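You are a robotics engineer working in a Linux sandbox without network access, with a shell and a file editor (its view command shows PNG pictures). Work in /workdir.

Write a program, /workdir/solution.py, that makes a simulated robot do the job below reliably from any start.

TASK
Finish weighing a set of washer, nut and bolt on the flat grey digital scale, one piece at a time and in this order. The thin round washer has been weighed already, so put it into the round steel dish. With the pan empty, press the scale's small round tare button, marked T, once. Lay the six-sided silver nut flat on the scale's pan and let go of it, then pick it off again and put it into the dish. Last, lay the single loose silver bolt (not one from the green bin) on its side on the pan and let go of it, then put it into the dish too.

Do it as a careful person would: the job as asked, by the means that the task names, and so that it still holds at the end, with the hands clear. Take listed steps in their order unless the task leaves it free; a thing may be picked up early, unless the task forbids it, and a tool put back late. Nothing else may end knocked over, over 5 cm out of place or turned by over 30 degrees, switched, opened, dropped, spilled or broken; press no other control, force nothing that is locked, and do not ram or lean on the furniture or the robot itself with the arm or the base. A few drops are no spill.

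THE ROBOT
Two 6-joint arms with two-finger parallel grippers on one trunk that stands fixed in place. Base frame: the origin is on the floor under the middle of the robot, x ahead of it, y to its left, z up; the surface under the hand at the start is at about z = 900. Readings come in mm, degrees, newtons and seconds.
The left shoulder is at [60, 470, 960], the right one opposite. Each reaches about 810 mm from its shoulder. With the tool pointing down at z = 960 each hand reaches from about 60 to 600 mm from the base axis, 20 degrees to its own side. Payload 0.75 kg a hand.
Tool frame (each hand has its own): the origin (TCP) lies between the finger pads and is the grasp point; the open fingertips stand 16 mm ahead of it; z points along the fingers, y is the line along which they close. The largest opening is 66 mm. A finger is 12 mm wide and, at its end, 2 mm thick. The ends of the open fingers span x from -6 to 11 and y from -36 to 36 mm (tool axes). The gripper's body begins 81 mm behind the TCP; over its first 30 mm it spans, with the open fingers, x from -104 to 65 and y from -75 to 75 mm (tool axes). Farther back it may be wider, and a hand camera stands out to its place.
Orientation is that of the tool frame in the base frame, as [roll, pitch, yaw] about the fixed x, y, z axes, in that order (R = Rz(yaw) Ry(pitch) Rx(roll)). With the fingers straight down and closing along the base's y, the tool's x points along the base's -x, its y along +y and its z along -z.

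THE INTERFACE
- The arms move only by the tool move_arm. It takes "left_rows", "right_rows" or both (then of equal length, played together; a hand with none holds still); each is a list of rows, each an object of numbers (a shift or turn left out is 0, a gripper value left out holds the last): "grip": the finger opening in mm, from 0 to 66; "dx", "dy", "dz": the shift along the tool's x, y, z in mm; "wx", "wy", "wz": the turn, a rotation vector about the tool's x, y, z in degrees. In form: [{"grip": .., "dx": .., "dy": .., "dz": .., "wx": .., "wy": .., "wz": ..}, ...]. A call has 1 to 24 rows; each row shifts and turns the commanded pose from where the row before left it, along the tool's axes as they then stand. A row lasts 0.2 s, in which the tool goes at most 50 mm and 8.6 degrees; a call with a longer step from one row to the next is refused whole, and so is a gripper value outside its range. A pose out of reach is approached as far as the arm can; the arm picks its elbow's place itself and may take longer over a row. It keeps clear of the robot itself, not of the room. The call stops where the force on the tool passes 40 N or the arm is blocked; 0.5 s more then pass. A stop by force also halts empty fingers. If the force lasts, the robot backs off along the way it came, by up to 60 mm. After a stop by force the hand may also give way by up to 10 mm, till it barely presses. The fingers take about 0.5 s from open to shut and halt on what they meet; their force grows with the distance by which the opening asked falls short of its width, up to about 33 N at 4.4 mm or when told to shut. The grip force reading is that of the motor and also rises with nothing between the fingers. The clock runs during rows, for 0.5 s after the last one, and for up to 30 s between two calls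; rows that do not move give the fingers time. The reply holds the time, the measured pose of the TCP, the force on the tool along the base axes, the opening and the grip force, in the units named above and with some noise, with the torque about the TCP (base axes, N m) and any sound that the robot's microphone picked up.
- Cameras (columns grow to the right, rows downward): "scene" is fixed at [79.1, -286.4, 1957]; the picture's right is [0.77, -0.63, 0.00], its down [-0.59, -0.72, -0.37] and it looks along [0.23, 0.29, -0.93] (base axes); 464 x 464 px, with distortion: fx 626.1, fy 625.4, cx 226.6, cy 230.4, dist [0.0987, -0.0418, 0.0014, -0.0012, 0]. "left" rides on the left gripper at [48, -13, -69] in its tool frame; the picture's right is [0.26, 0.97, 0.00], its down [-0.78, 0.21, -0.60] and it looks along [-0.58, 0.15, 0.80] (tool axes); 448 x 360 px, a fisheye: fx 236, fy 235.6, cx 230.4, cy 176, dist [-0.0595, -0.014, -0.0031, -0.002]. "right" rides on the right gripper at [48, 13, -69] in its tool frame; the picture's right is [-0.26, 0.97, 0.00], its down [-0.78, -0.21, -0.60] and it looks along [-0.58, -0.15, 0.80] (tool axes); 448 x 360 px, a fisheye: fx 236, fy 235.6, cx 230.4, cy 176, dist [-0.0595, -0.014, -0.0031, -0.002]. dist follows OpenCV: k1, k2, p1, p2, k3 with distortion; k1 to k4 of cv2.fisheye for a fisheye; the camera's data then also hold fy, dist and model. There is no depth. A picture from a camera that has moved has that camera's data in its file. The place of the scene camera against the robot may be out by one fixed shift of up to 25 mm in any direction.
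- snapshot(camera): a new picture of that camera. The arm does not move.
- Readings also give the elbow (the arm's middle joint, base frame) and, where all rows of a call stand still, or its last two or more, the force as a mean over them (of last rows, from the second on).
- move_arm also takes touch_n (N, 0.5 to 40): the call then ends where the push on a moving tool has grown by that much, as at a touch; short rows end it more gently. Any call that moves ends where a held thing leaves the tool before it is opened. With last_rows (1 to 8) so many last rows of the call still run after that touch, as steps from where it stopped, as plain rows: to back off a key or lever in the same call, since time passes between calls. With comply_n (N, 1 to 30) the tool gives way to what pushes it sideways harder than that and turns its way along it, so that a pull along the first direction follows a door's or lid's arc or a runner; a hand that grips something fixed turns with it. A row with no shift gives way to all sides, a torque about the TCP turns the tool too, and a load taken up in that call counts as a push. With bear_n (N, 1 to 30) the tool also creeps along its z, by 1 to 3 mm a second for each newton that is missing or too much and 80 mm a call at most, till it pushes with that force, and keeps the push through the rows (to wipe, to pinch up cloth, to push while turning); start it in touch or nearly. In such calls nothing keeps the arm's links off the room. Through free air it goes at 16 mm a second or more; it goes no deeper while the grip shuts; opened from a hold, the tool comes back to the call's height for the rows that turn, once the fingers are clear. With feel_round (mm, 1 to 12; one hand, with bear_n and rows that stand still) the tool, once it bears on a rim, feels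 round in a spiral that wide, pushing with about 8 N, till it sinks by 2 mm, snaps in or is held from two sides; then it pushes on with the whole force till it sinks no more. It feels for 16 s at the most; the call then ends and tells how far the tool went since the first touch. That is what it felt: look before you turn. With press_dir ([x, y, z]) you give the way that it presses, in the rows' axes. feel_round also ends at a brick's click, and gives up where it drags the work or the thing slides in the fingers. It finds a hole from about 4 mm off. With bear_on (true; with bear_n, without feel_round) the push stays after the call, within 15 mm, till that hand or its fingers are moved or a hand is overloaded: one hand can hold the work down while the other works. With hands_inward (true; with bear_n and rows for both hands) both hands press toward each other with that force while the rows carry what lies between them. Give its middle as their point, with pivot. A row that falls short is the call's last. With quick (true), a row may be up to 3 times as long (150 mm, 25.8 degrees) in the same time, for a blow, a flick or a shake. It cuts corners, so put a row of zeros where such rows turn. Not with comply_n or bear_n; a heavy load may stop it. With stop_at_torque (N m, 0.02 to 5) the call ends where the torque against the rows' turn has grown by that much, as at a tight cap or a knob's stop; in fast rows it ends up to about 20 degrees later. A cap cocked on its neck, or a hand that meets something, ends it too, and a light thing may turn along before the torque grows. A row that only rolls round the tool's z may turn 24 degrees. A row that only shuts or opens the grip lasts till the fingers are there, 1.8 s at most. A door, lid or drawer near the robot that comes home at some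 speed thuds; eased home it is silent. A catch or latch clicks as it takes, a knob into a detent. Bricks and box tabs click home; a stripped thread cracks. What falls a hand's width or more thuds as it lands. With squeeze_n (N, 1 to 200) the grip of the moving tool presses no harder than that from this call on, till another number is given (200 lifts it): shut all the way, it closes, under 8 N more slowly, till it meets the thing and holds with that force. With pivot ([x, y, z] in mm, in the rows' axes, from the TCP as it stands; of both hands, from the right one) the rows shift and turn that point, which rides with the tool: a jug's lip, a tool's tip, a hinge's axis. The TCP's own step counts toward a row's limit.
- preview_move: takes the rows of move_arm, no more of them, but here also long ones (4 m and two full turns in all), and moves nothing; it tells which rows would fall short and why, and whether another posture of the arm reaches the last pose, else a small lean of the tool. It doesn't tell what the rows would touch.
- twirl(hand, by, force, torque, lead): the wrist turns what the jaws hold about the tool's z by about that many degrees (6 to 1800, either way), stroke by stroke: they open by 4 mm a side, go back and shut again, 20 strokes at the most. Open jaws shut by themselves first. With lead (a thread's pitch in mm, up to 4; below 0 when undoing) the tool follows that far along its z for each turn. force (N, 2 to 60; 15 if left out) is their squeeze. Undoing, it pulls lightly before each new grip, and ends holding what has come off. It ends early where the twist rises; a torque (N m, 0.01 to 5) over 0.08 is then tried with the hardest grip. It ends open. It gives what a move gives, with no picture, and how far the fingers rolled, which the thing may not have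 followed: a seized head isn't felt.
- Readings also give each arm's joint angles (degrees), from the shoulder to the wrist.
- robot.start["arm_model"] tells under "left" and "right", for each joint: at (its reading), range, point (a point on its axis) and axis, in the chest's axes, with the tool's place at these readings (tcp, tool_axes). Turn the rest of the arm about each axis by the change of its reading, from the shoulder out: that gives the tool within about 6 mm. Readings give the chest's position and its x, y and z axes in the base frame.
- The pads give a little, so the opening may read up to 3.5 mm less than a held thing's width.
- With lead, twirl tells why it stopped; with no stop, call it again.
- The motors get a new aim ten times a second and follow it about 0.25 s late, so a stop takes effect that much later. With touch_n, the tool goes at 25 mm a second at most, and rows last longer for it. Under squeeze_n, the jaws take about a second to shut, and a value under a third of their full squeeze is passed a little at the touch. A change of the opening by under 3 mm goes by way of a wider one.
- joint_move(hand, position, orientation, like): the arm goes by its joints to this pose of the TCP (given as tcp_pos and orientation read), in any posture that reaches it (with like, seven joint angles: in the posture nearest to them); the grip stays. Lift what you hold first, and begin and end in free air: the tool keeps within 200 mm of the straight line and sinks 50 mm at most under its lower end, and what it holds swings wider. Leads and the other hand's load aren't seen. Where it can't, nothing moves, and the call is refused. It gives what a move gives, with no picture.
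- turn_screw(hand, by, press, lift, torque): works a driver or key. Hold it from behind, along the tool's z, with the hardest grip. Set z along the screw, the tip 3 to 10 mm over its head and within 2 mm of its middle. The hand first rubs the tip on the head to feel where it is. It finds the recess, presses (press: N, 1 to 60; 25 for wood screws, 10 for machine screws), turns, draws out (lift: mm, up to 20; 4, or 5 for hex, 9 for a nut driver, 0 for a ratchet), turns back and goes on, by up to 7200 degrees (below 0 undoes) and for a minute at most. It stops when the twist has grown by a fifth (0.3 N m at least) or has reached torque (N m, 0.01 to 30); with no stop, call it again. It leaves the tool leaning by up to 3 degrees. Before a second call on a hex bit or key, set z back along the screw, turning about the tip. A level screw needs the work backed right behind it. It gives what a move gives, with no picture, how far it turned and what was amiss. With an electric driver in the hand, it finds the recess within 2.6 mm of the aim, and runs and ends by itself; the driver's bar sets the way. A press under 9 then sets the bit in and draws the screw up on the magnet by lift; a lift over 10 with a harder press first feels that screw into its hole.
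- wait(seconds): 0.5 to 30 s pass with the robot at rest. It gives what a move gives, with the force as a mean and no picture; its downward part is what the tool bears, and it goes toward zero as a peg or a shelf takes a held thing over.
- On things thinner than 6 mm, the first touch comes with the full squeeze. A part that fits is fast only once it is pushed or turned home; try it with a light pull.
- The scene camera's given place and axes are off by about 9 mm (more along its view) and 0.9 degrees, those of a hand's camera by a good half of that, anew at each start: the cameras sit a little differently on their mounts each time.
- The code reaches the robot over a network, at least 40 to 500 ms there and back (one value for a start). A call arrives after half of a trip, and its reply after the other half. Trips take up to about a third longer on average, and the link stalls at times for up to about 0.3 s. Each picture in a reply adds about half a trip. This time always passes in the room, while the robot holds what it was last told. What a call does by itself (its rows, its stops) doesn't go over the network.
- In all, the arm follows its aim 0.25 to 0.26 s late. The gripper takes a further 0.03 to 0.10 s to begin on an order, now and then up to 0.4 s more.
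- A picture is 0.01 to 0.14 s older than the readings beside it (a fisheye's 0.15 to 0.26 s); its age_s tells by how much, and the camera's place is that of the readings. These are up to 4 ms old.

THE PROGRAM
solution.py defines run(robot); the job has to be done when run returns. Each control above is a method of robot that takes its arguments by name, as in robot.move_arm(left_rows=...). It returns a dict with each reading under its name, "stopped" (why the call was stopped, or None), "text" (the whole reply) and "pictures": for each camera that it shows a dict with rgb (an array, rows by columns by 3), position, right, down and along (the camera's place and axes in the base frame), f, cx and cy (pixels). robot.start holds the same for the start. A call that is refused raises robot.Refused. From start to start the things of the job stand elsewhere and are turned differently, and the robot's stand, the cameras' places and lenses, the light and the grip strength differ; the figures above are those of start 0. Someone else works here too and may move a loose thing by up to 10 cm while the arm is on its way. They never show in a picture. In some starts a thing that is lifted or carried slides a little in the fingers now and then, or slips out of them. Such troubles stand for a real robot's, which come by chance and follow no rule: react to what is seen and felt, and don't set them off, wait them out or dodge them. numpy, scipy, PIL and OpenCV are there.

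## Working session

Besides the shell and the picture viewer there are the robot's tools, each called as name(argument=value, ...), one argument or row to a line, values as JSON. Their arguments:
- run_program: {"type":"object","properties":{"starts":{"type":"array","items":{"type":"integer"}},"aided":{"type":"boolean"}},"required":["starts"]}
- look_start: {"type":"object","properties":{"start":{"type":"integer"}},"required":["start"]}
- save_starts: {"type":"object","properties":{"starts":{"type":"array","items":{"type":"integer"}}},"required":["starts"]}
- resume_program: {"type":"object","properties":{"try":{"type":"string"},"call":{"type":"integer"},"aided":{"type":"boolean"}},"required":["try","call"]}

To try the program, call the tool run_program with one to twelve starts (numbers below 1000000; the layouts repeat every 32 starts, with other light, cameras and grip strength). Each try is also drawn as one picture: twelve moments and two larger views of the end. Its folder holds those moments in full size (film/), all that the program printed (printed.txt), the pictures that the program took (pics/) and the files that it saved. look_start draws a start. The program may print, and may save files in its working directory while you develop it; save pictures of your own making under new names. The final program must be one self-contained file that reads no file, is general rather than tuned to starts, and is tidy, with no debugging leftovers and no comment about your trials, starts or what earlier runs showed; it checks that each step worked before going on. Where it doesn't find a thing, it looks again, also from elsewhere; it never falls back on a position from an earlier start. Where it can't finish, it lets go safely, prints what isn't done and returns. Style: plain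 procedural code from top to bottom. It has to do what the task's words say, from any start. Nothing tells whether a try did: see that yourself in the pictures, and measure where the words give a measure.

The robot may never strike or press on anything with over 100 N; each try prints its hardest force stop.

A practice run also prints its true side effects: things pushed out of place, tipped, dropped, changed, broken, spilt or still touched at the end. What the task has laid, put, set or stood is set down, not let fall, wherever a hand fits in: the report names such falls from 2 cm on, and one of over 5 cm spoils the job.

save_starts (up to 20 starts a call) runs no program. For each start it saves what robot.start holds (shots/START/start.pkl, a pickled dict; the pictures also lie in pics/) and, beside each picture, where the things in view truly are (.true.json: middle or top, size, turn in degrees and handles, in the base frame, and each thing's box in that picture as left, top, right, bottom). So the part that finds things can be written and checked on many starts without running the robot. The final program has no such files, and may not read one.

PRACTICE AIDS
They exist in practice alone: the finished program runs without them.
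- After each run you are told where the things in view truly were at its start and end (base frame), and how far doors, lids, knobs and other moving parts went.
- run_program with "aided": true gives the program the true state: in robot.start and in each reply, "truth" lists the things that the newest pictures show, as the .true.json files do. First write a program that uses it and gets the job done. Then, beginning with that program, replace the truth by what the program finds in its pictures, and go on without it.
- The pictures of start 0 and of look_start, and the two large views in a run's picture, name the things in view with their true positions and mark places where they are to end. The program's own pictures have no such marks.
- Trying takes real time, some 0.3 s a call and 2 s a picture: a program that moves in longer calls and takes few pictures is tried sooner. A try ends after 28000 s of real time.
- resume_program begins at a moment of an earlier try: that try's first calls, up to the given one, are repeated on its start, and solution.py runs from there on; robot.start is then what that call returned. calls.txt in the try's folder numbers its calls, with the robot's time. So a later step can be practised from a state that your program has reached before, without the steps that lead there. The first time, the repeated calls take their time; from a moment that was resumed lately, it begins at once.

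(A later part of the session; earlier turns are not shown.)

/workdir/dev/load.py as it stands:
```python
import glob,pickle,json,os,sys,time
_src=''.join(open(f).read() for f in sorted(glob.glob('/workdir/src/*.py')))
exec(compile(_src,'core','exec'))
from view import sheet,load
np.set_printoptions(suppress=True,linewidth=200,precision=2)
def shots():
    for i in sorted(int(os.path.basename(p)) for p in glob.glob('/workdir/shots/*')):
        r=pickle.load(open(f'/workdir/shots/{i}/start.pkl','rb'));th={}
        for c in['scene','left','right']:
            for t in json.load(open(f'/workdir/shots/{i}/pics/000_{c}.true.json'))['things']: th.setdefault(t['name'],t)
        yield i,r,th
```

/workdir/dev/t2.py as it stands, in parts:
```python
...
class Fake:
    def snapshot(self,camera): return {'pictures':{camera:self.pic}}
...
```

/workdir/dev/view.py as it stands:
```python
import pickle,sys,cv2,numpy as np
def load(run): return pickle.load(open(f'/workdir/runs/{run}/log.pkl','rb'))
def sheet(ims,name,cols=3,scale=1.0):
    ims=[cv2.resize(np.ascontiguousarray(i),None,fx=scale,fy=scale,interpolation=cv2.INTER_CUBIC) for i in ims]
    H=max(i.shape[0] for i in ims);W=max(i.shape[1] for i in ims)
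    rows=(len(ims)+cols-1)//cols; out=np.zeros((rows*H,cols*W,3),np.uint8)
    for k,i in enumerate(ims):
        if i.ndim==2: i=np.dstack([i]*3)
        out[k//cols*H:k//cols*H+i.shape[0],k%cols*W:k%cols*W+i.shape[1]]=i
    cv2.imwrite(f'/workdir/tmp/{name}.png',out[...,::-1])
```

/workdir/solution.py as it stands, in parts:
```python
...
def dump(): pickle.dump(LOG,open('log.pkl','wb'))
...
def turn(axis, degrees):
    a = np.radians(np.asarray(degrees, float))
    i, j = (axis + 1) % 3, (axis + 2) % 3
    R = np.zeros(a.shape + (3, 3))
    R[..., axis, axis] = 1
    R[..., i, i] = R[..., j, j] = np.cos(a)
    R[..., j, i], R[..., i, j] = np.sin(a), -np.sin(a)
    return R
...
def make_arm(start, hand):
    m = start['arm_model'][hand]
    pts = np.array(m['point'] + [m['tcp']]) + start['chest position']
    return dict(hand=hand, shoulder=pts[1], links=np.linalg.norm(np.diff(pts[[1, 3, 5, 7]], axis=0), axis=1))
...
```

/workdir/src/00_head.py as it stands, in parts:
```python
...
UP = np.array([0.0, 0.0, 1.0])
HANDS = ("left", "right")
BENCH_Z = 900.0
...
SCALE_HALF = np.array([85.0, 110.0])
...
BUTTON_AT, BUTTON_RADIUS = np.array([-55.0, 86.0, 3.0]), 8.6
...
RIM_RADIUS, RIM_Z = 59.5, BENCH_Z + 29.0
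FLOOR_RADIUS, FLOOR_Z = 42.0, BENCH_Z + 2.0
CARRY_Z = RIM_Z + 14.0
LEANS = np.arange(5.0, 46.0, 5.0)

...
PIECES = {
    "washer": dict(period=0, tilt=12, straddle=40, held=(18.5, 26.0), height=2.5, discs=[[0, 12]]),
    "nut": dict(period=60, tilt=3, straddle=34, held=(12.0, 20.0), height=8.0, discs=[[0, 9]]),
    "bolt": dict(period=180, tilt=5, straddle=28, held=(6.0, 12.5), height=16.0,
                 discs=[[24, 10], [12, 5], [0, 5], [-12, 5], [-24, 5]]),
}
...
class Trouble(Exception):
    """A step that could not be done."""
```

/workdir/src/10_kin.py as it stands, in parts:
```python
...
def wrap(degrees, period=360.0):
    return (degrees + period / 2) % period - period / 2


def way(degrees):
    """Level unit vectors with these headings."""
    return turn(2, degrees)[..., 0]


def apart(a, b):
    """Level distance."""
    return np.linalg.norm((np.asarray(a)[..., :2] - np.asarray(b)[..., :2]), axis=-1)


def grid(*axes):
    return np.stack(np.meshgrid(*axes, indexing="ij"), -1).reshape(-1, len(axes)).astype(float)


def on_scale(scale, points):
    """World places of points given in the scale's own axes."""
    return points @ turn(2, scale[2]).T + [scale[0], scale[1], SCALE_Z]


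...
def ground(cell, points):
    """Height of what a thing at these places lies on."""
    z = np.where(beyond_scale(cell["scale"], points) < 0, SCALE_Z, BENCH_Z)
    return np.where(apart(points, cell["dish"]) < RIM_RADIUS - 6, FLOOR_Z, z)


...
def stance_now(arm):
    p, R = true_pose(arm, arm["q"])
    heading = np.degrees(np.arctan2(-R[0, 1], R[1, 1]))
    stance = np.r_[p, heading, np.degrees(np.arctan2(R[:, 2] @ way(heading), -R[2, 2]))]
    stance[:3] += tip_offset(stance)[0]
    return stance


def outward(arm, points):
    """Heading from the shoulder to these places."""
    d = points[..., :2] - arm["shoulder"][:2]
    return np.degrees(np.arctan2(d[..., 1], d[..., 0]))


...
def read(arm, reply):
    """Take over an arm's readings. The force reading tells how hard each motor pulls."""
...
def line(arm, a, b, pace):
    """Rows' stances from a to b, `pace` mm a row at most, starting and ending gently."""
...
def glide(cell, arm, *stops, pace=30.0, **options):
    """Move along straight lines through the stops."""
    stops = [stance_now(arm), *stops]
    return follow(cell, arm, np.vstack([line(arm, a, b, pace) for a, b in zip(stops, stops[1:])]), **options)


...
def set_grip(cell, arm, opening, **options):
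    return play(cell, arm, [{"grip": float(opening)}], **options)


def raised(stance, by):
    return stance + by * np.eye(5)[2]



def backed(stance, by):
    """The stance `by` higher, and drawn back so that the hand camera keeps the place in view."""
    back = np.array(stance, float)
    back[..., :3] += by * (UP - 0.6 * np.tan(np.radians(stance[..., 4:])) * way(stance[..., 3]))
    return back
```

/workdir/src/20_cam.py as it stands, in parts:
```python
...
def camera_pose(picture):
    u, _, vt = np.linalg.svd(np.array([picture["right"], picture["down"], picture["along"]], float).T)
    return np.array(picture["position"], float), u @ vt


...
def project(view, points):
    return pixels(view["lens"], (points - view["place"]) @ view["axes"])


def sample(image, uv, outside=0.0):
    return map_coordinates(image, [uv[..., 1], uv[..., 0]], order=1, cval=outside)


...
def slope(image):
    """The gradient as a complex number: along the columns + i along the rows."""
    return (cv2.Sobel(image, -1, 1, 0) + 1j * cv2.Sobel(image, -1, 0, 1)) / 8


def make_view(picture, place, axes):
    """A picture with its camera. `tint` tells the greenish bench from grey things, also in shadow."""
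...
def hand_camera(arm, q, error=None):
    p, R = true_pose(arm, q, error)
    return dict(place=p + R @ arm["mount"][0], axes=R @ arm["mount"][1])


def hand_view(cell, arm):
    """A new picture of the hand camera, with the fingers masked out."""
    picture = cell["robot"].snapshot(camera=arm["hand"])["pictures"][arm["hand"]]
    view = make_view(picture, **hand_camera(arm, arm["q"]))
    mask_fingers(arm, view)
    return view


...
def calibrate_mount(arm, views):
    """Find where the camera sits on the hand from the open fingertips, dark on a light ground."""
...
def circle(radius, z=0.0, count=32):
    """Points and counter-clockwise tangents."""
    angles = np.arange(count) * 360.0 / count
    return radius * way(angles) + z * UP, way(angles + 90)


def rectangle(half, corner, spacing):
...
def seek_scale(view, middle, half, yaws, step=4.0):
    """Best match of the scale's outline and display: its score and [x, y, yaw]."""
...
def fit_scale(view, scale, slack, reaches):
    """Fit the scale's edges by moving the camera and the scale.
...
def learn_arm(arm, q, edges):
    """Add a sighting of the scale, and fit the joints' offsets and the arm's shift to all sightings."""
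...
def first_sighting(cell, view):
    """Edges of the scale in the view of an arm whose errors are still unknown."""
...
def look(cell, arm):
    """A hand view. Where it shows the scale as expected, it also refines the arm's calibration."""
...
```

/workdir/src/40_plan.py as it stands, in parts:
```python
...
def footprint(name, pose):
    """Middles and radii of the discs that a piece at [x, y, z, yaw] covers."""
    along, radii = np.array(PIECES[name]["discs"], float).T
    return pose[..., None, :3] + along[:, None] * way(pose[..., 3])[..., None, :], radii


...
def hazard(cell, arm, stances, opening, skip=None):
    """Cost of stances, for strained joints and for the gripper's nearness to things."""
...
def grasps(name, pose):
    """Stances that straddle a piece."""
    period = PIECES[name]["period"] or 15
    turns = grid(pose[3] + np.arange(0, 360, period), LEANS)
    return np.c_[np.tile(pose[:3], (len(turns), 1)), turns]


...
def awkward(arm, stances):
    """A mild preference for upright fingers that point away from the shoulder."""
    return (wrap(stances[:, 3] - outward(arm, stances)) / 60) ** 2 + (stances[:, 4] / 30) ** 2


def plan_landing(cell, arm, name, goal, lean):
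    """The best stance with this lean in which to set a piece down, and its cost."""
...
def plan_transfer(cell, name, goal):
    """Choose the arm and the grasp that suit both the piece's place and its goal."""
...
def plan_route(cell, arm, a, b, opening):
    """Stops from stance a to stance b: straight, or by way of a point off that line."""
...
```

View /workdir/tmp/scenes.png

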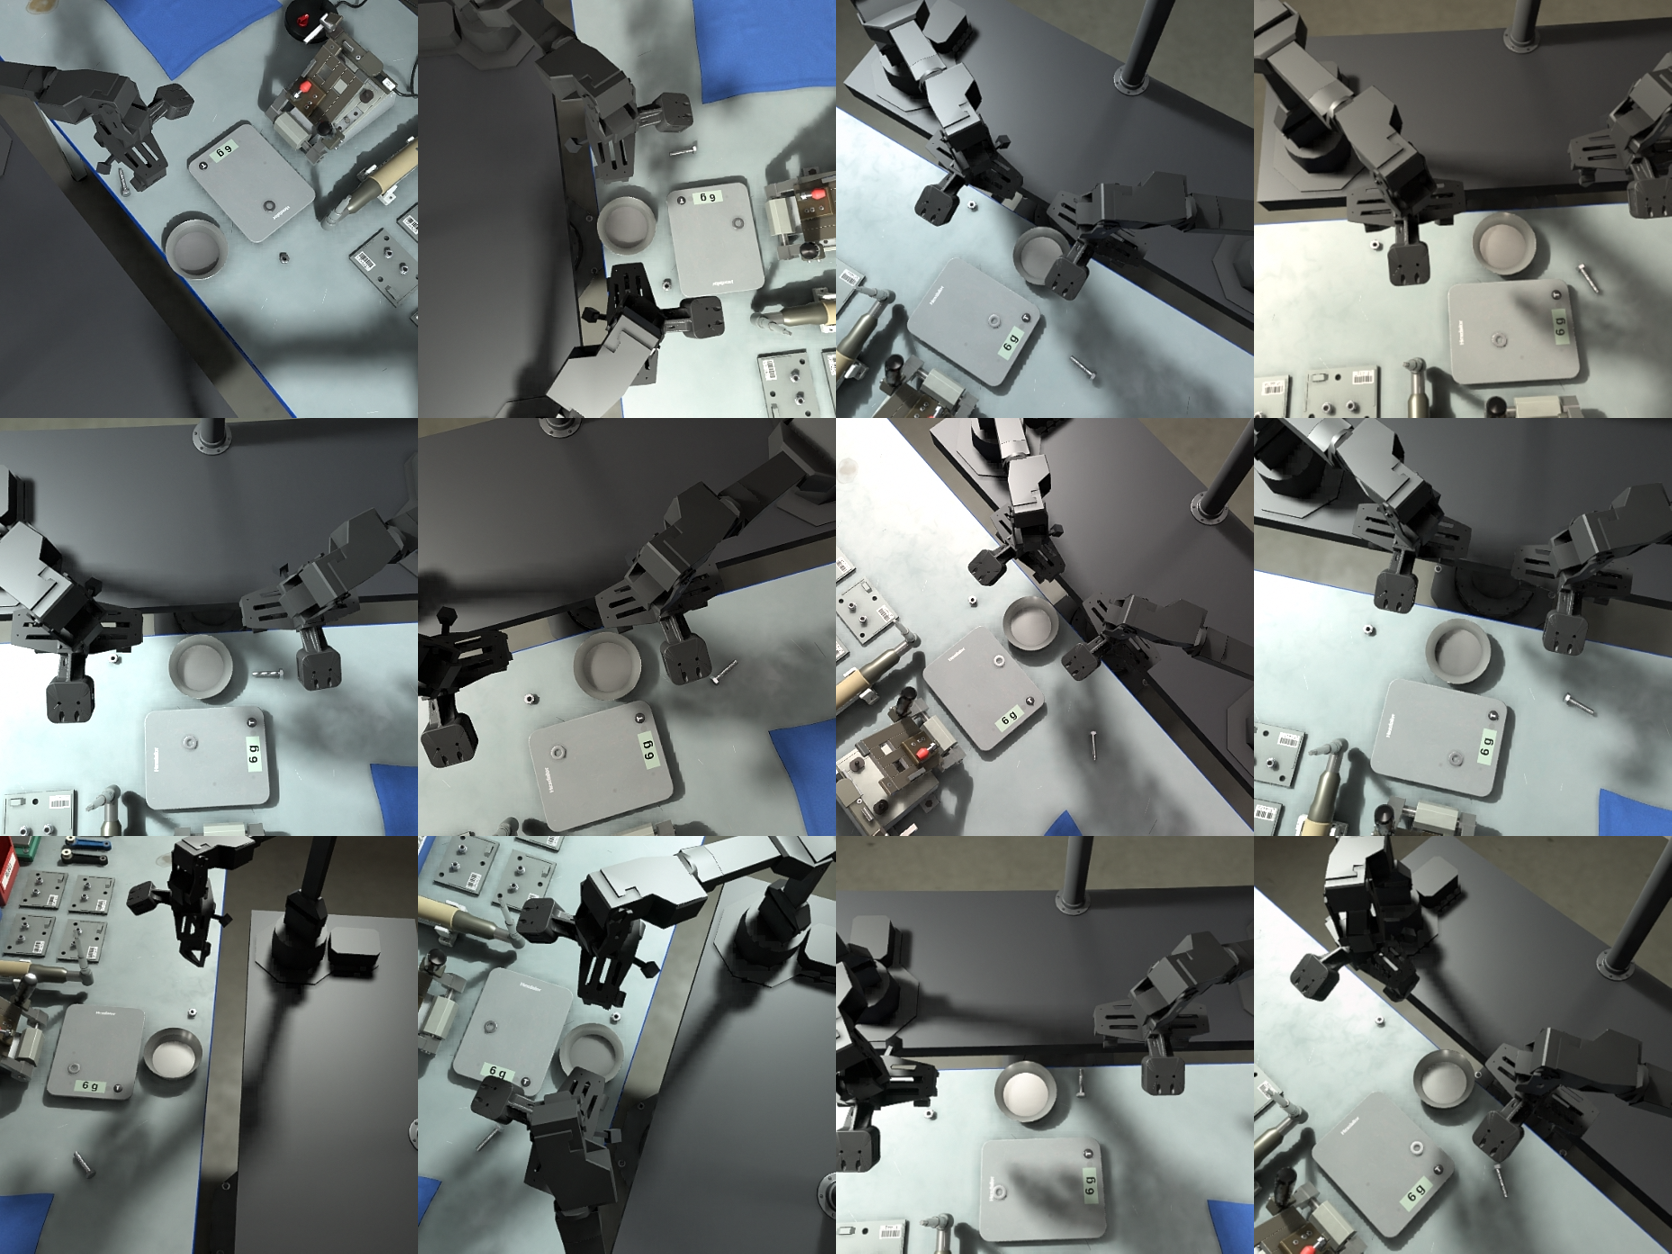

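```bash
cd /workdir; cat > src/35_clutter.py <<'E'


# ---------------------------------------------------------------- other things on the bench

def map_clutter(cell, view):
    """Note how far each pixel of the scene picture is from a sharp edge that is no part of the job."""
    sharp = (np.abs(slope(view["light"])) > 0.055).astype(np.uint8)
    outlines = [on_scale(cell["scale"], rectangle(SCALE_HALF + 13, 30, 10)[0]),
                cell["dish"] + circle(RIM_RADIUS + 22)[0]]
    for name, pose in cell["pieces"].items():
        outlines.append((footprint(name, pose)[0][:, None] + circle(26)[0]).reshape(-1, 3))
    for outline in outlines:
        cv2.fillConvexPoly(sharp, cv2.convexHull(np.round(project(view, outline)).astype(np.int32)), 0)
    _, labels, stats, _ = cv2.connectedComponentsWithStats(sharp)
    sharp[stats[labels, cv2.CC_STAT_AREA] < 30] = 0
    cell["clutter"] = dict(view, room=cv2.distanceTransform(1 - sharp, cv2.DIST_L2, 3))


def clutter_cost(cell, spots, radii):
    """Cost of balls that, seen from above, overlap other equipment or the unseen beyond the picture.

    Heights are unknown, so the cost is mild; it counts from the scale's near edge on, as the work is in front.
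    """
    view = cell["clutter"]
    uv, corner = project(view, spots), np.array(view["room"].shape[::-1]) - 1
    size = (spots - view["place"]) @ view["axes"][:, 2] / view["lens"]["f"]
    to_clutter = sample(view["room"], np.clip(uv, 0, corner)) * size - radii
    to_border = np.minimum(uv, corner - uv).min(-1) * size - radii
    cost = 3.0 * np.clip(1 - to_clutter / 20, 0, 2) ** 2 + 0.7 * np.clip(-to_border / 20, 0, 2) ** 2
    return (cost * np.clip((spots[..., 0] - cell["scale"][0]) / SCALE_HALF[0] + 0.8, 0, 1)).sum(-1)
E
cat > src/50_act.py <<'E'


# ---------------------------------------------------------------- moving about

def travel(cell, arm, goal, grip=None):
    """Rise, cross over and come down. A held piece is carried low, so that a slip does no harm."""
    height = CARRY_Z if arm["holds"] else CRUISE_Z
    start, end = stance_now(arm), np.array(goal, float)
    if apart(start, end) < 60 and min(start[2], end[2]) > CARRY_Z - 4:
        return glide(cell, arm, goal, pace=20.0, grip=grip)
    start[2], end[2] = max(start[2], height), max(end[2], height)
    stops = plan_route(cell, arm, start, end, grip or arm["opening"])
    return glide(cell, arm, start, *stops, goal, pace=22.0 if arm["holds"] else 40.0, grip=grip)


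def park(cell, arm):
    """Take a hand out to its own side, clear of the work and of the scene camera's view."""
    if not arm["parked"]:
        heading = 18.0 * np.sign(arm["shoulder"][1])
        start = stance_now(arm)
        start[2] = max(start[2], CRUISE_Z + 25)
        goal = np.r_[(arm["shoulder"] + 300 * way(heading))[:2], BENCH_Z + 160, heading, 8.0]
        stops = plan_route(cell, arm, start, goal, 66.0) if "clutter" in cell else [goal]
        glide(cell, arm, start, *stops, pace=45.0, grip=66.0)
        arm["parked"] = True


def vantage(cell, arm, spot, height, swing=0.0):
    """A free stance from which the hand camera sees a spot, turned by about `swing` from the arm's line."""
    turns = grid(outward(arm, spot) + swing + np.arange(-40, 41, 10), LEANS, np.arange(0, 101, 20))
    stances = np.c_[np.tile(spot[:3] + height * UP, (len(turns), 1)), turns[:, :2]]
    stances[:, :3] -= way(turns[:, 0]) * (turns[:, 2] + height * np.tan(np.radians(turns[:, 1])))[:, None]
    cost = (hazard(cell, arm, stances, 66.0) + (wrap(turns[:, 0] - outward(arm, spot) - swing) / 20) ** 2
            + ((turns[:, 1] - 20) / 20) ** 2 + ((turns[:, 2] - 40) / 40) ** 2)
    return stances[cost.argmin()]


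def calibrate(cell, arm):
    """Look at the scale from several sides to learn where this hand and its camera really are."""
    shots = []
    for swing, height in ((0, 110), (35, 95), (-35, 95), (0, 75), (15, 140), (-15, 140)):
        travel(cell, arm, vantage(cell, arm, on_scale(cell["scale"], 0 * UP), height, swing), grip=66.0)
        shots.append((hand_view(cell, arm), arm["q"]))
        if len(shots) < 3:
            continue
        views = [view for view, _ in shots]
        if not (calibrate_mount(arm, views) or any(calibrate_mount(arm, [view]) for view in views)):
            continue
        for first, q in shots:
            arm["sightings"], arm["error"] = [], np.zeros(9)
            learn_arm(arm, q, first_sighting(cell, dict(first, **hand_camera(arm, q))))
            for slack, reaches in (([8, 2, 0, 0], (12, 8, 4, 2)), ([3, 1, 0, 0], (4, 2))):
                arm["sightings"] = arm["sightings"][-1:]
                for view, q in shots:
                    edges = fit_scale(dict(view, **hand_camera(arm, q)), cell["scale"], slack, reaches)[2]
                    if len(edges["uv"]) >= 80:
                        learn_arm(arm, q, edges)
            if len(arm["sightings"]) >= 4:
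                return
    arm["sightings"], arm["error"] = [], np.zeros(9)
    raise Trouble("the %s hand camera could not be calibrated" % arm["hand"])


def call_on(cell, arm):
    """Make this arm the working one."""
    for other in cell["arms"]:
        if other is not arm:
            park(cell, other)
    if not arm["sightings"]:
        calibrate(cell, arm)
E
python3 - <<'E'
s=open('/workdir/src/00_head.py').read()
s=s.replace('CARRY_Z = RIM_Z + 14.0\n','CARRY_Z, CRUISE_Z = RIM_Z + 14.0, BENCH_Z + 75.0\n')
open('/workdir/src/00_head.py','w').write(s)
E
cat > dev/wrap.py <<'E'


# ======== development harness (not part of the final program)
import pickle as _pickle, traceback as _tb
LOG = []
STATE = dict(truth={}, cell=None, tag='')
def note(*a):
    print('%6.1f' % STATE.get('time', 0), *[np.round(x, 1).tolist() if isinstance(x, (np.ndarray, float)) else x for x in a])
class Spy:
    def __init__(self, robot):
        self.r = robot; self.start = robot.start; self.Refused = robot.Refused; self.n = 0
        self.keep('start', robot.start, {})
    def keep(self, name, r, k):
        for t in r.get('truth') or []: STATE['truth'][t['name']] = t
        STATE['time'] = r.get('time', STATE.get('time', 0))
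        d = {a: b for a, b in r.items() if a != 'text' or name != 'snapshot'}
        d['pictures'] = {c: dict(p) for c, p in (r.get('pictures') or {}).items()}
        cell = STATE['cell']; st = None
        if cell and d['pictures']:
            st = dict(scale=cell.get('scale'), dish=cell.get('dish'), pieces={a: b.copy() for a, b in cell.get('pieces', {}).items()},
                      arms={a['hand']: {x: y for x, y in a.items() if x != 'sightings'} for a in cell['arms']})
        LOG.append((name, d, dict(n=self.n, tag=STATE['tag'], state=st, args={a: b for a, b in k.items() if 'rows' not in a})))
        if r.get('stopped'): note('STOPPED', r['stopped'])
        for w in ('sound', 'sounds', 'heard'):
            if r.get(w): note('SOUND', r[w])
    def __getattr__(self, name):
        f = getattr(self.r, name)
        def g(**k):
            r = f(**k); self.n += 1; self.keep(name, r, k); return r
        return g
def true_of(name):
    t = STATE['truth'][name]
    return np.r_[t['centre'][:2], t['foot_top_z'][0], t['yaw']].astype(float)
_run = run
def run(robot):
    try: _run(Spy(robot))
    except Exception: _tb.print_exc(); print(_tb.format_exc())
    finally: _pickle.dump(LOG, open('log.pkl', 'wb'))
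E
cat > dev/exp1.py <<'E'

def snap(cell, arm, tag):
    STATE['tag'] = tag; v = look(cell, arm); return v
def rep(cell, arm, tag, goal=None):
    r = LOG[-1][1]; h = arm['hand']
    note(tag, 'off', stance_now(arm) - goal if goal is not None else stance_now(arm), 'open', arm['opening'], 'ff', r.get(h + '_finger_force'), 'tq', np.round(arm['torque'][:3], 2).tolist())
def transfer(cell, name, goal):
    for _ in range(3):
        cost, arm, grasp = plan_transfer(cell, name, goal)
        note(name, goal, arm['hand'], 'cost', cost, grasp)
        call_on(cell, arm)
        travel(cell, arm, backed(grasp, 55), grip=66.0); rep(cell, arm, 'high', backed(grasp, 55))
        snap(cell, arm, name + ' high')
        pose = true_of(name); pose[2] = ground(cell, pose)
        moved = apart(pose, cell['pieces'][name]) > 8; cell['pieces'][name] = pose
        if not moved: break
        note('moved', pose)
    glide(cell, arm, backed(grasp, 14), grip=PIECES[name]['straddle'], pace=15.); rep(cell, arm, 'low', backed(grasp, 14))
    snap(cell, arm, name + ' low')
    glide(cell, arm, raised(grasp, 6), grasp, pace=6., press=3.); rep(cell, arm, 'down', grasp)
    snap(cell, arm, name + ' down')
    set_grip(cell, arm, 0.0); rep(cell, arm, 'shut', grasp)
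    arm['holds'] = name
    up = grasp.copy(); up[2] = CARRY_Z
    glide(cell, arm, up, pace=12.); rep(cell, arm, 'lift', up)
    snap(cell, arm, name + ' lifted'); note('  truth', STATE['truth'][name]['centre'], STATE['truth'][name].get('tilt'))
    if not PIECES[name]['held'][0] - 3 < arm['opening']:
        note('LOST'); arm['holds'] = None; cell['pieces'][name] = true_of(name); return False
    land, c = min((plan_landing(cell, arm, name, goal, l) for l in LEANS), key=lambda o: o[1] + ((o[0][4] - grasp[4]) / PIECES[name]['tilt']) ** 2)
    up = land.copy(); up[2] = CARRY_Z
    travel(cell, arm, up); rep(cell, arm, 'over', up)
    snap(cell, arm, name + ' over')
    glide(cell, arm, raised(land, 6), land, pace=8., press=1.5); rep(cell, arm, 'land', land)
    set_grip(cell, arm, arm['opening'] + 14); rep(cell, arm, 'open', land)
    arm['holds'] = None
    glide(cell, arm, raised(land, 25), backed(land, 55), pace=15.)
    snap(cell, arm, name + ' left'); t = STATE['truth'][name]; note('  aimed', land, 'truth', t['centre'], t['foot_top_z'], t['yaw'], t.get('tilt'))
    cell['pieces'][name] = true_of(name)
    return True
def tare(cell):
    spot = on_scale(cell['scale'], BUTTON_AT); opts = []
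    for arm in cell['arms']:
        st = grasps('washer', np.r_[spot, 0]); c = hazard(cell, arm, st, 0.) + awkward(arm, st) + hazard(cell, arm, backed(st, 55), 0.)
        opts.append((c.min(), arm, st[c.argmin()]))
    c, arm, st = min(opts, key=lambda o: o[0]); note('tare', arm['hand'], c, st)
    call_on(cell, arm)
    travel(cell, arm, backed(st, 55), grip=66.); snap(cell, arm, 'tare high')
    glide(cell, arm, raised(st, 14), grip=0., pace=15.); rep(cell, arm, 'low', raised(st, 14)); snap(cell, arm, 'tare low')
    for f in (1., 3., 6., 9.):
        r = glide(cell, arm, st, pace=6., press=f); rep(cell, arm, 'press %g' % f, st); note([l for l in r['text'].split('\n') if 'sound' in l.lower() or 'click' in l.lower()], list(r.keys())[-8:])
        snap(cell, arm, 'tare press'); note(STATE['truth']['digital scale tare button']['now'])
        glide(cell, arm, raised(st, 14), pace=10.)
    snap(cell, arm, 'tare after')
    glide(cell, arm, backed(st, 55), grip=66.); snap(cell, arm, 'tare after')
def run(robot):
    cell = STATE['cell'] = dict(robot=robot, arms=[make_arm(robot.start, h) for h in HANDS], failed=[])
    for arm in cell['arms']: park(cell, arm)
    STATE['tag'] = 'scene'
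    p = robot.snapshot(camera='scene')['pictures']['scene']; v = make_view(p, *camera_pose(p))
    S = true_of('digital scale'); cell['scale'] = np.r_[S[:2], wrap(S[3] - 180)]
    s, seen = seek_scale(v, [450, 0], [150, 350], np.arange(0, 360, 4)); v, seen, e = fit_scale(v, seen, [8, .4, 30, 10], (5, 3, 2))
    R = turn(2, cell['scale'][2] - seen[2]); v.update(place=R @ (v['place'] - on_scale(seen, 0 * UP)) + on_scale(cell['scale'], 0 * UP), axes=R @ v['axes'])
    cell['dish'] = true_of('steel parts dish')[:3]; cell['pieces'] = {n: true_of(n) for n in PIECES}
    map_clutter(cell, v)
    transfer(cell, 'washer', 'dish') or transfer(cell, 'washer', 'dish')
    tare(cell)
    for n in ('nut', 'bolt'):
        for g in ('pan', 'dish'): transfer(cell, n, g) or transfer(cell, n, g)
    for arm in cell['arms']: park(cell, arm)
E
cat > dev/build.sh <<'E'
#!/bin/bash
# build.sh [extra files...]: solution.py = core + extras
cd /workdir; cat src/*.py "$@" > solution.py; python3 -m py_compile solution.py && wc -l solution.py
E
chmod +x dev/build.sh; dev/build.sh dev/exp1.py dev/wrap.py
cd dev; cat > t4.py <<'E'
from load import *
def tp(th,n):
    t=th[n]; return np.r_[t['centre'][:2],t['foot_top_z'][0],t['yaw']].astype(float)
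def mkcell(r,th):
    cell=dict(arms=[make_arm(r,h) for h in HANDS],failed=[])
    p=r['pictures']['scene'];v=make_view(p,*camera_pose(p))
    S=tp(th,'digital scale');cell['scale']=np.r_[S[:2],wrap(S[3]-180)]
    s,seen=seek_scale(v,[450,0],[150,350],np.arange(-8,9,4)); v,seen,e=fit_scale(v,seen,[8,.4,30,10],(5,3,2))
    R=turn(2,cell['scale'][2]-seen[2]); v.update(place=R@(v['place']-on_scale(seen,0*UP))+on_scale(cell['scale'],0*UP),axes=R@v['axes'])
    cell['dish']=tp(th,'steel parts dish')[:3];cell['pieces']={n:tp(th,n) for n in PIECES if n in th}
    map_clutter(cell,v); return cell
if __name__=='__main__':
  for i,r,th in shots():
    if i>=16: break
    cell=mkcell(r,th); out=[];t0=time.time()
    for name,goal in [('washer','dish'),('nut','pan'),('nut','dish'),('bolt','pan'),('bolt','dish')]:
        if name not in cell['pieces']: continue
        c,arm,g=plan_transfer(cell,name,goal)
        land,c2=min((plan_landing(cell,arm,name,goal,l) for l in LEANS),key=lambda o:o[1]+((o[0][4]-g[4])/PIECES[name]['tilt'])**2)
        cell['pieces'][name]=land[:4]
        out.append('%s%s %4.1f h%4d l%2d>h%4d l%2d'%(name[0],arm['hand'][0].upper(),c,wrap(g[3]-outward(arm,g)),g[4],wrap(land[3]-outward(arm,land)),land[4]))
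    print('%2d'%i,' | '.join(out),'%.1fs'%(time.time()-t0))
E
python3 t4.py
```

```text
932 solution.py
 0 wR  4.3 h -22 l40>h -14 l30 | nR  6.7 h -22 l40>h -18 l40 | nL  5.8 h  20 l40>h -24 l40 | bR  4.0 h  -5 l40>h -18 l40 | bR 24.2 h -18 l35>h  28 l30 2.9s
 1 wR 16.1 h -31 l45>h -13 l30 | nR  2.3 h -18 l15>h  17 l15 | nR  3.6 h -42 l30>h  14 l30 | bL 10.5 h  45 l45>h  -3 l45 | bR  9.8 h  77 l 5>h -27 l 5 2.2s
 2 wR  1.9 h  -2 l30>h   9 l25 | nR  1.5 h -23 l20>h  -3 l20 | nR  2.1 h  -3 l20>h   8 l20 | bL 10.1 h 114 l10>h   4 l15 | bL  3.1 h   4 l15>h -61 l15 1.9s
 3 wR  1.5 h  -7 l25>h  -8 l20 | nR  2.7 h  23 l15>h   5 l15 | nR  1.9 h   5 l15>h   7 l15 | bR  1.7 h -30 l25>h  -9 l25 | bR  2.3 h  -9 l20>h  18 l20 2.1s
 4 wR  0.6 h -10 l15>h  15 l15 | nR  2.9 h  22 l10>h  15 l10 | nR  1.8 h  15 l10>h   0 l10 | bR  1.4 h  24 l20>h  15 l20 | bR  3.0 h  15 l15>h   3 l15 1.7s
 5 wR  1.2 h  -2 l10>h  15 l10 | nR  0.5 h -14 l 5>h  18 l 5 | nR  2.2 h -41 l20>h  15 l20 | bL  7.4 h -22 l35>h  11 l40 | bR  3.5 h  91 l 5>h -26 l 5 1.7s
 6 wR  0.6 h  -6 l15>h  15 l15 | nR  3.4 h -21 l20>h  -3 l20 | nR  1.8 h  -3 l20>h  14 l20 | bL  4.5 h  86 l25>h  19 l25 | bL  5.1 h  19 l25>h -57 l25 1.8s
 7 wR  3.1 h  -6 l35>h  -7 l25 | nR  3.2 h  -3 l20>h   3 l20 | nR  1.7 h   3 l20>h  -6 l20 | bL  7.9 h -70 l35>h   6 l40 | bL  9.2 h   6 l40>h -15 l30 1.9s
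 8 wL 22.9 h  29 l45>h  -9 l35 | nR  7.1 h  26 l15>h  -1 l15 | nR  5.6 h  -1 l30>h   6 l30 | bL 25.4 h  -8 l40>h  10 l40 | bL 13.0 h  10 l40>h -54 l35 2.4s
 9 wR 17.1 h -56 l45>h  -8 l30 | nR  5.3 h   6 l25>h   1 l25 | nR  4.6 h   1 l30>h  19 l30 | bR 72.3 h   7 l40>h -41 l40 | bR 14.2 h -41 l35>h -22 l25 2.6s
10 wR  2.0 h  -1 l30>h  -8 l25 | nR  2.8 h -17 l10>h  18 l10 | nR  3.4 h  18 l15>h   7 l15 | bR  1.9 h -68 l 5>h   5 l 5 | bR  2.5 h   5 l15>h  18 l15 2.6s
11 wR  0.6 h  -6 l15>h  14 l15 | nR  2.8 h  -2 l15>h   0 l15 | nR  1.6 h   0 l15>h   0 l15 | bR  2.7 h  -4 l35>h   1 l35 | bR  5.8 h   1 l30>h -27 l25 2.6s
12 wR  0.0 h   1 l 5>h  -4 l 5 | nR  2.8 h   4 l15>h   7 l15 | nR  3.4 h   7 l15>h  -3 l15 | bR 80.7 h -56 l45>h -20 l45 | bR  4.4 h -20 l30>h -51 l25 2.7s
13 wR  0.6 h  -7 l15>h  16 l15 | nR  1.3 h -17 l20>h   3 l20 | nR  1.7 h   3 l20>h  15 l20 | bL  7.1 h  71 l40>h  20 l40 | bL  9.6 h  20 l35>h  57 l30 2.1s
14 wR  1.6 h -26 l25>h  13 l20 | nR  0.7 h -18 l 5>h  20 l 5 | nR  3.3 h  20 l 5>h  -2 l 5 | bL  7.7 h -20 l35>h  11 l40 | bR  3.4 h -88 l10>h -29 l10 2.2s
15 wR  1.5 h   3 l25>h  11 l20 | nR  1.3 h  16 l20>h  -1 l20 | nR  1.8 h  -1 l20>h  10 l20 | bL  4.5 h  77 l25>h   6 l25 | bL  5.2 h   6 l20>h -72 l20 2.5s
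```

run_program(
  starts=[3],
  aided=true,
)

```text
start 3: the program ran to its end; ended at 166 s after 105 calls; force stops 0; side effects: none; picture: runs/008_start3/film.png
truly, at the start (base frame, mm): washer middle [497.0, -124.0, 919.0], turned -134.0 degrees; steel parts dish middle [325.0, -100.0, 915.0], turned 0.0 degrees; digital scale tare button middle [425.0, -14.0, 919.0], slid to -0.0 (shut 0.0, open 2.0); nut middle [308.0, -344.0, 904.0], turned 110.0 degrees; digital scale pan top [480.0, -118.0, 918.0], turned -180.0 degrees; bolt middle [397.0, 51.0, 909.0], turned 27.0 degrees; beige nutrunner bit middle [531.0, -269.0, 1003.0], turned to 0.0 degrees (shut 0.0, open 360.0); digital scale middle [480.0, -100.0, 909.0], turned -180.0 degrees; latch plate left screw middle [585.0, -380.0, 915.0], turned to 0.0 degrees (shut 0.0, open 1080.0); latch plate middle [571.0, -400.0, 906.0], turned 0.0 degrees; work bench fixture clamp middle [637.0, -97.0, 1013.0], turned to 31.0 degrees (shut 0.0, open 95.0); latch plate right screw middle [585.0, -420.0, 915.0], turned to 0.0 degrees (shut 0.0, open 1080.0); latch plate left screw middle [590.0, -530.0, 915.0], turned to 0.0 degrees (shut 0.0, open 1080.0); latch plate middle [576.0, -550.0, 906.0], turned 0.0 degrees; latch plate middle [696.0, -405.0, 906.0], turned 0.0 degrees
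truly, at the end (base frame, mm): washer middle [350.0, -89.0, 905.0], turned -151.0 degrees; steel parts dish middle [330.0, -109.0, 915.0], turned -1.0 degrees; digital scale tare button middle [425.0, -14.0, 919.0], slid to -0.0 (shut 0.0, open 2.0); nut middle [324.0, -88.0, 908.0], turned 108.0 degrees; digital scale pan top [480.0, -118.0, 918.0], turned 180.0 degrees; bolt middle [312.0, -114.0, 913.0], turned 119.0 degrees; latch plate middle [576.0, -550.0, 906.0], turned 0.0 degrees; latch plate right screw middle [590.0, -570.0, 915.0], turned to 0.0 degrees (shut 0.0, open 1080.0); latch plate left screw middle [590.0, -530.0, 915.0], turned to 0.0 degrees (shut 0.0, open 1080.0); latch plate right screw middle [585.0, -420.0, 915.0], turned to 0.0 degrees (shut 0.0, open 1080.0); latch plate middle [571.0, -400.0, 906.0], turned 0.0 degrees; link arm middle [617.0, -670.0, 907.0], turned 0.0 degrees; latch plate left screw middle [585.0, -380.0, 915.0], turned to 0.0 degrees (shut 0.0, open 1080.0); beige nutrunner bit middle [531.0, -269.0, 1003.0], turned to 0.0 degrees (shut 0.0, open 360.0); link arm middle [617.0, -725.0, 907.0], turned 0.0 degrees; black link arm bush middle [660.0, -670.0, 920.0], slid to 0.0 (shut 0.0, open 10.0)
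truly, parts that move: digital scale tare button slides from 0 (shut) to 2 (open) mm: -0 at the start, -0 to 2 on the way, -0 at the end; beige nutrunner bit turns from 0 (shut) to 360 (open) degrees: 0 at the start, 0 to 0 on the way, 0 at the end; latch plate left screw turns from 0 (shut) to 1080 (open) degrees: 0 at the start, 0 to 0 on the way, 0 at the end; work bench fixture clamp turns from 0 (shut) to 95 (open) degrees: 31 at the start, 31 to 31 on the way, 31 at the end; latch plate right screw turns from 0 (shut) to 1080 (open) degrees: 0 at the start, 0 to 0 on the way, 0 at the end; latch plate left screw turns from 0 (shut) to 1080 (open) degrees: 0 at the start, 0 to 0 on the way, 0 at the end; latch plate right screw turns from 0 (shut) to 1080 (open) degrees: 0 at the start, 0 to 0 on the way, 0 at the end; black link arm bush slides from 0 (shut) to 10 (open) mm: 0 at the start, 0 to 0 on the way, 0 at the end
.2, 2.3, -360.1, 0.1] open 34.1 ff 0.1 tq [-0.54, -2.44, -1.97]
 100.1 down off [0.1, 0.5, -0.6, -359.9, 0.3] open 33.8 ff 0.0 tq [-0.02, -3.89, -3.46]
 101.7 shut off [1.0, -0.9, -0.6, -360.1, 0.4] open 15.7 ff 23.8 tq [-0.1, -4.03, -2.88]
 103.4 lift off [-1.1, 0.1, 2.2, -359.7, -0.2] open 15.7 ff 23.8 tq [-0.19, 4.0, 2.42]
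 103.4   truth [482.0, -119.0, 950.0] 0
 107.8 over off [-1.0, 0.3, 0.1, 0.3, 0.1] open 15.7 ff 23.8 tq [-0.28, -1.34, 2.37]
 111.0 land off [1.7, 0.5, 1.0, -0.3, 0.5] open 15.7 ff 24.5 tq [0.1, -4.51, -3.94]
 112.3 open off [1.2, 0.9, 1.1, -0.1, 0.5] open 29.5 ff 0.1 tq [0.38, -3.13, -1.73]
 114.5   aimed [319.0, -88.0, 902.0, 45.0, 20.0] truth [323.0, -92.0, 908.0] [904.0, 912.0] 105.0 0
 114.5 bolt pan right cost 1.6 [397.0, 51.0, 900.0, 27.0, 25.0]
 117.7 high off [0.1, 0.8, 14.1, 0.4, 1.0] open 66.0 ff 0.1 tq [-0.09, -1.15, -1.28]
 119.9 low off [-0.8, 0.6, 3.2, -0.1, 0.5] open 27.9 ff 0.0 tq [0.11, -2.64, -1.91]
 122.7 down off [1.3, -0.7, -0.9, -0.1, 0.1] open 27.9 ff 0.1 tq [0.25, -4.95, -1.67]
 124.2 shut off [3.3, -2.8, -1.1, -0.3, -0.1] open 8.4 ff 23.9 tq [-0.24, -4.63, -0.8]
 126.1 lift off [-0.9, -0.1, 1.1, -0.3, 0.0] open 8.4 ff 23.9 tq [-0.06, 4.61, 2.46]
 126.1   truth [395.0, 49.0, 954.0] 3
 130.7 over off [0.5, -0.4, -0.4, 0.2, -0.2] open 8.4 ff 24.3 tq [0.24, -1.52, 2.32]
 133.5 land off [0.4, 0.9, -0.2, 0.2, 0.3] open 8.4 ff 24.1 tq [-0.13, -3.86, -2.83]
 134.8 open off [2.0, -0.5, -0.2, -0.0, 0.4] open 21.9 ff 0.1 tq [-0.98, -4.04, -3.46]
 137.0   aimed [480.0, -118.0, 918.0, 45.0, 25.0] truth [479.0, -119.0, 927.0] [918.0, 935.0] 44.0 0
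 137.0 bolt dish right cost 5.7 [479.0, -119.0, 918.0, 44.0, 20.0]
 138.7 high off [-0.7, -1.4, 0.2, 0.2, -0.3] open 65.9 ff 0.1 tq [-0.2, -1.78, 1.86]
 140.8 low off [1.6, 0.5, -0.0, -0.0, 0.2] open 28.0 ff 0.1 tq [-0.44, -2.41, -1.95]
 143.3 down off [2.0, -0.6, -0.2, -0.3, 0.1] open 27.7 ff 0.0 tq [0.13, -3.91, -1.76]
 144.9 shut off [4.2, -3.1, -0.1, -0.5, 0.2] open 8.5 ff 23.6 tq [-0.41, -3.96, -1.67]
 146.5 lift off [-1.8, 0.1, -1.0, 0.2, -0.2] open 8.5 ff 24.1 tq [-0.32, 4.04, 2.46]
 146.5   truth [477.0, -120.0, 952.0] 6
 151.2 over off [0.8, -1.0, 2.3, -0.3, -0.0] open 8.5 ff 24.4 tq [-0.15, -1.4, 1.97]
 154.7 land off [0.2, 0.8, 1.0, 0.0, 0.1] open 8.5 ff 24.1 tq [-1.11, -5.18, -5.26]
 156.4 open off [0.4, 1.2, 1.4, -0.0, 0.2] open 22.3 ff 0.0 tq [-0.22, -0.36, -0.98]
 158.6   aimed [313.0, -112.0, 902.0, 120.0, 20.0] truth [312.0, -114.0, 913.0] [904.0, 921.0] 119.0 0
```

```bash
cd /workdir; head -62 runs/008_start3/printed.txt | cut -c1-330
```

```text
   7.3 washer dish right cost 3.0 [497.0, -124.0, 918.0, 46.0, 20.0]
  27.7 high off [-1.6, -1.8, -5.3, -0.4, -0.4] open 66.2 ff 0.1 tq [0.17, -2.09, 1.08]
  29.8 low off [0.5, 0.5, -0.1, -0.3, -0.1] open 40.0 ff 0.1 tq [-0.22, -2.33, -1.64]
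  32.4 down off [-0.3, 0.6, -0.2, 0.2, 0.1] open 40.0 ff 0.3 tq [0.19, -4.1, -2.45]
  34.0 shut off [0.5, -0.1, -0.0, 0.2, 0.2] open 22.2 ff 24.1 tq [-0.12, -4.0, -1.84]
  35.5 lift off [-1.7, -0.4, 0.4, 0.4, -0.3] open 22.2 ff 23.9 tq [-0.39, 4.1, 2.42]
  35.5   truth [496.0, -124.0, 945.0] 3
  39.8 over off [0.6, 0.1, -0.4, -0.1, 0.3] open 22.2 ff 24.4 tq [-0.19, -1.71, 2.11]
  43.0 land off [0.4, 0.4, 1.1, -0.3, 0.2] open 22.2 ff 24.0 tq [0.43, -3.78, -3.15]
  44.4 open off [-0.1, 1.1, 1.2, -0.2, 0.4] open 36.1 ff 0.1 tq [0.56, -3.65, -3.44]
  46.5   aimed [343.0, -82.0, 902.0, 45.0, 20.0] truth [346.0, -85.0, 905.0] [904.0, 907.0] -150.0 0
  46.5 tare right 2.0 [425.0, -14.0, 921.0, 30.0, 40.0]
  51.5 low off [-0.8, 0.8, 1.8, 0.0, -0.2] open 0.0 ff 18.9 tq [0.18, -2.41, 1.55]
  54.1 press 1 off [2.6, -0.3, -0.6, -0.6, 0.6] open 0.0 ff 19.1 tq [-0.5, -2.03, -0.64]
  54.1 [] ['right_finger_force', 'right_joint angles', 'right_elbow', "right joints allow a turn about the tool's z of", 'chest position', 'chest axes', 'truth', 'pictures']
  54.1 0.1
  55.7 SOUND click
  57.9 SOUND click
  57.9 press 3 off [-0.5, 0.3, -2.6, 0.4, -0.3] open 0.0 ff 19.9 tq [-0.5, -3.41, -1.57]
  57.9 ['heard: click'] ['right_joint angles', 'right_elbow', "right joints allow a turn about the tool's z of", 'chest position', 'chest axes', 'heard', 'truth', 'pictures']
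  57.9 2.0
  62.0 SOUND click
  62.0 press 6 off [-0.2, -0.1, -3.1, -0.0, -0.3] open 0.0 ff 19.2 tq [-0.17, -4.89, -3.4]
  62.0 ['heard: click'] ['right_joint angles', 'right_elbow', "right joints allow a turn about the tool's z of", 'chest position', 'chest axes', 'heard', 'truth', 'pictures']
  62.0 2.0
  66.0 SOUND click
  66.0 press 9 off [0.8, -0.4, -3.2, 0.2, -0.2] open 0.0 ff 19.1 tq [0.57, -7.04, -4.9]
  66.0 ['heard: click'] ['right_joint angles', 'right_elbow', "right joints allow a turn about the tool's z of", 'chest position', 'chest axes', 'heard', 'truth', 'pictures']
  66.0 2.0
  69.8 nut pan right cost 2.7 [308.0, -344.0, 900.0, 410.0, 15.0]
  74.0 high off [2.0, -0.8, 1.5, -359.6, 1.0] open 65.6 ff 0.0 tq [0.26, -1.21, -1.88]
  76.3 low off [0.0, 0.9, -0.6, -359.8, 0.1] open 33.8 ff 0.1 tq [-0.35, -1.44, -1.88]
  79.0 down off [0.2, 0.5, -0.2, -360.4, 0.2] open 33.5 ff 0.1 tq [0.12, -2.17, -1.89]
  80.7 shut off [1.4, -0.3, -0.1, -360.3, 0.1] open 15.6 ff 24.0 tq [-0.47, -2.18, -2.4]
  82.7 lift off [-0.7, 1.3, 1.2, -360.0, 0.0] open 15.6 ff 24.3 tq [-0.18, 2.45, 2.4]
  82.7   truth [308.0, -344.0, 949.0] 0
  87.8 over off [-0.5, -1.7, -7.9, 0.4, -1.2] open 15.6 ff 23.9 tq [-0.42, -1.81, 1.98]
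  90.2 land off [3.1, -0.2, 0.6, -0.6, 0.7] open 15.6 ff 24.1 tq [0.2, -4.65, -4.16]
  91.5 open off [1.4, 1.2, -0.4, -0.5, 0.7] open 29.1 ff 0.0 tq [0.57, -4.56, -3.79]
  93.7   aimed [480.0, -118.0, 918.0, 45.0, 15.0] truth [483.0, -119.0, 922.0] [918.0, 926.0] 104.0 0
  93.7 nut dish right cost 1.8 [483.0, -119.0, 918.0, 404.0, 20.0]
  95.3 high off [1.3, -0.1, -0.2, -360.1, -0.2] open 66.0 ff 0.0 tq [0.08, 3.56, -1.45]
  97.4 low off [1.0, 0.2, 2.3, -360.1, 0.1] open 34.1 ff 0.1 tq [-0.54, -2.44, -1.97]
 100.1 down off [0.1, 0.5, -0.6, -359.9, 0.3] open 33.8 ff 0.0 tq [-0.02, -3.89, -3.46]
 101.7 shut off [1.0, -0.9, -0.6, -360.1, 0.4] open 15.7 ff 23.8 tq [-0.1, -4.03, -2.88]
 103.4 lift off [-1.1, 0.1, 2.2, -359.7, -0.2] open 15.7 ff 23.8 tq [-0.19, 4.0, 2.42]
 103.4   truth [482.0, -119.0, 950.0] 0
 107.8 over off [-1.0, 0.3, 0.1, 0.3, 0.1] open 15.7 ff 23.8 tq [-0.28, -1.34, 2.37]
 111.0 land off [1.7, 0.5, 1.0, -0.3, 0.5] open 15.7 ff 24.5 tq [0.1, -4.51, -3.94]
 112.3 open off [1.2, 0.9, 1.1, -0.1, 0.5] open 29.5 ff 0.1 tq [0.38, -3.13, -1.73]
 114.5   aimed [319.0, -88.0, 902.0, 45.0, 20.0] truth [323.0, -92.0, 908.0] [904.0, 912.0] 105.0 0
 114.5 bolt pan right cost 1.6 [397.0, 51.0, 900.0, 27.0, 25.0]
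 117.7 high off [0.1, 0.8, 14.1, 0.4, 1.0] open 66.0 ff 0.1 tq [-0.09, -1.15, -1.28]
 119.9 low off [-0.8, 0.6, 3.2, -0.1, 0.5] open 27.9 ff 0.0 tq [0.11, -2.64, -1.91]
 122.7 down off [1.3, -0.7, -0.9, -0.1, 0.1] open 27.9 ff 0.1 tq [0.25, -4.95, -1.67]
 124.2 shut off [3.3, -2.8, -1.1, -0.3, -0.1] open 8.4 ff 23.9 tq [-0.24, -4.63, -0.8]
 126.1 lift off [-0.9, -0.1, 1.1, -0.3, 0.0] open 8.4 ff 23.9 tq [-0.06, 4.61, 2.46]
 126.1   truth [395.0, 49.0, 954.0] 3
 130.7 over off [0.5, -0.4, -0.4, 0.2, -0.2] open 8.4 ff 24.3 tq [0.24, -1.52, 2.32]
 133.5 land off [0.4, 0.9, -0.2, 0.2, 0.3] open 8.4 ff 24.1 tq [-0.13, -3.86, -2.83]
 134.8 open off [2.0, -0.5, -0.2, -0.0, 0.4] open 21.9 ff 0.1 tq [-0.98, -4.04, -3.46]
 137.0   aimed [480.0, -118.0, 918.0, 45.0, 25.0] truth [479.0, -119.0, 927.0] [918.0, 935.0] 44.0 0
```

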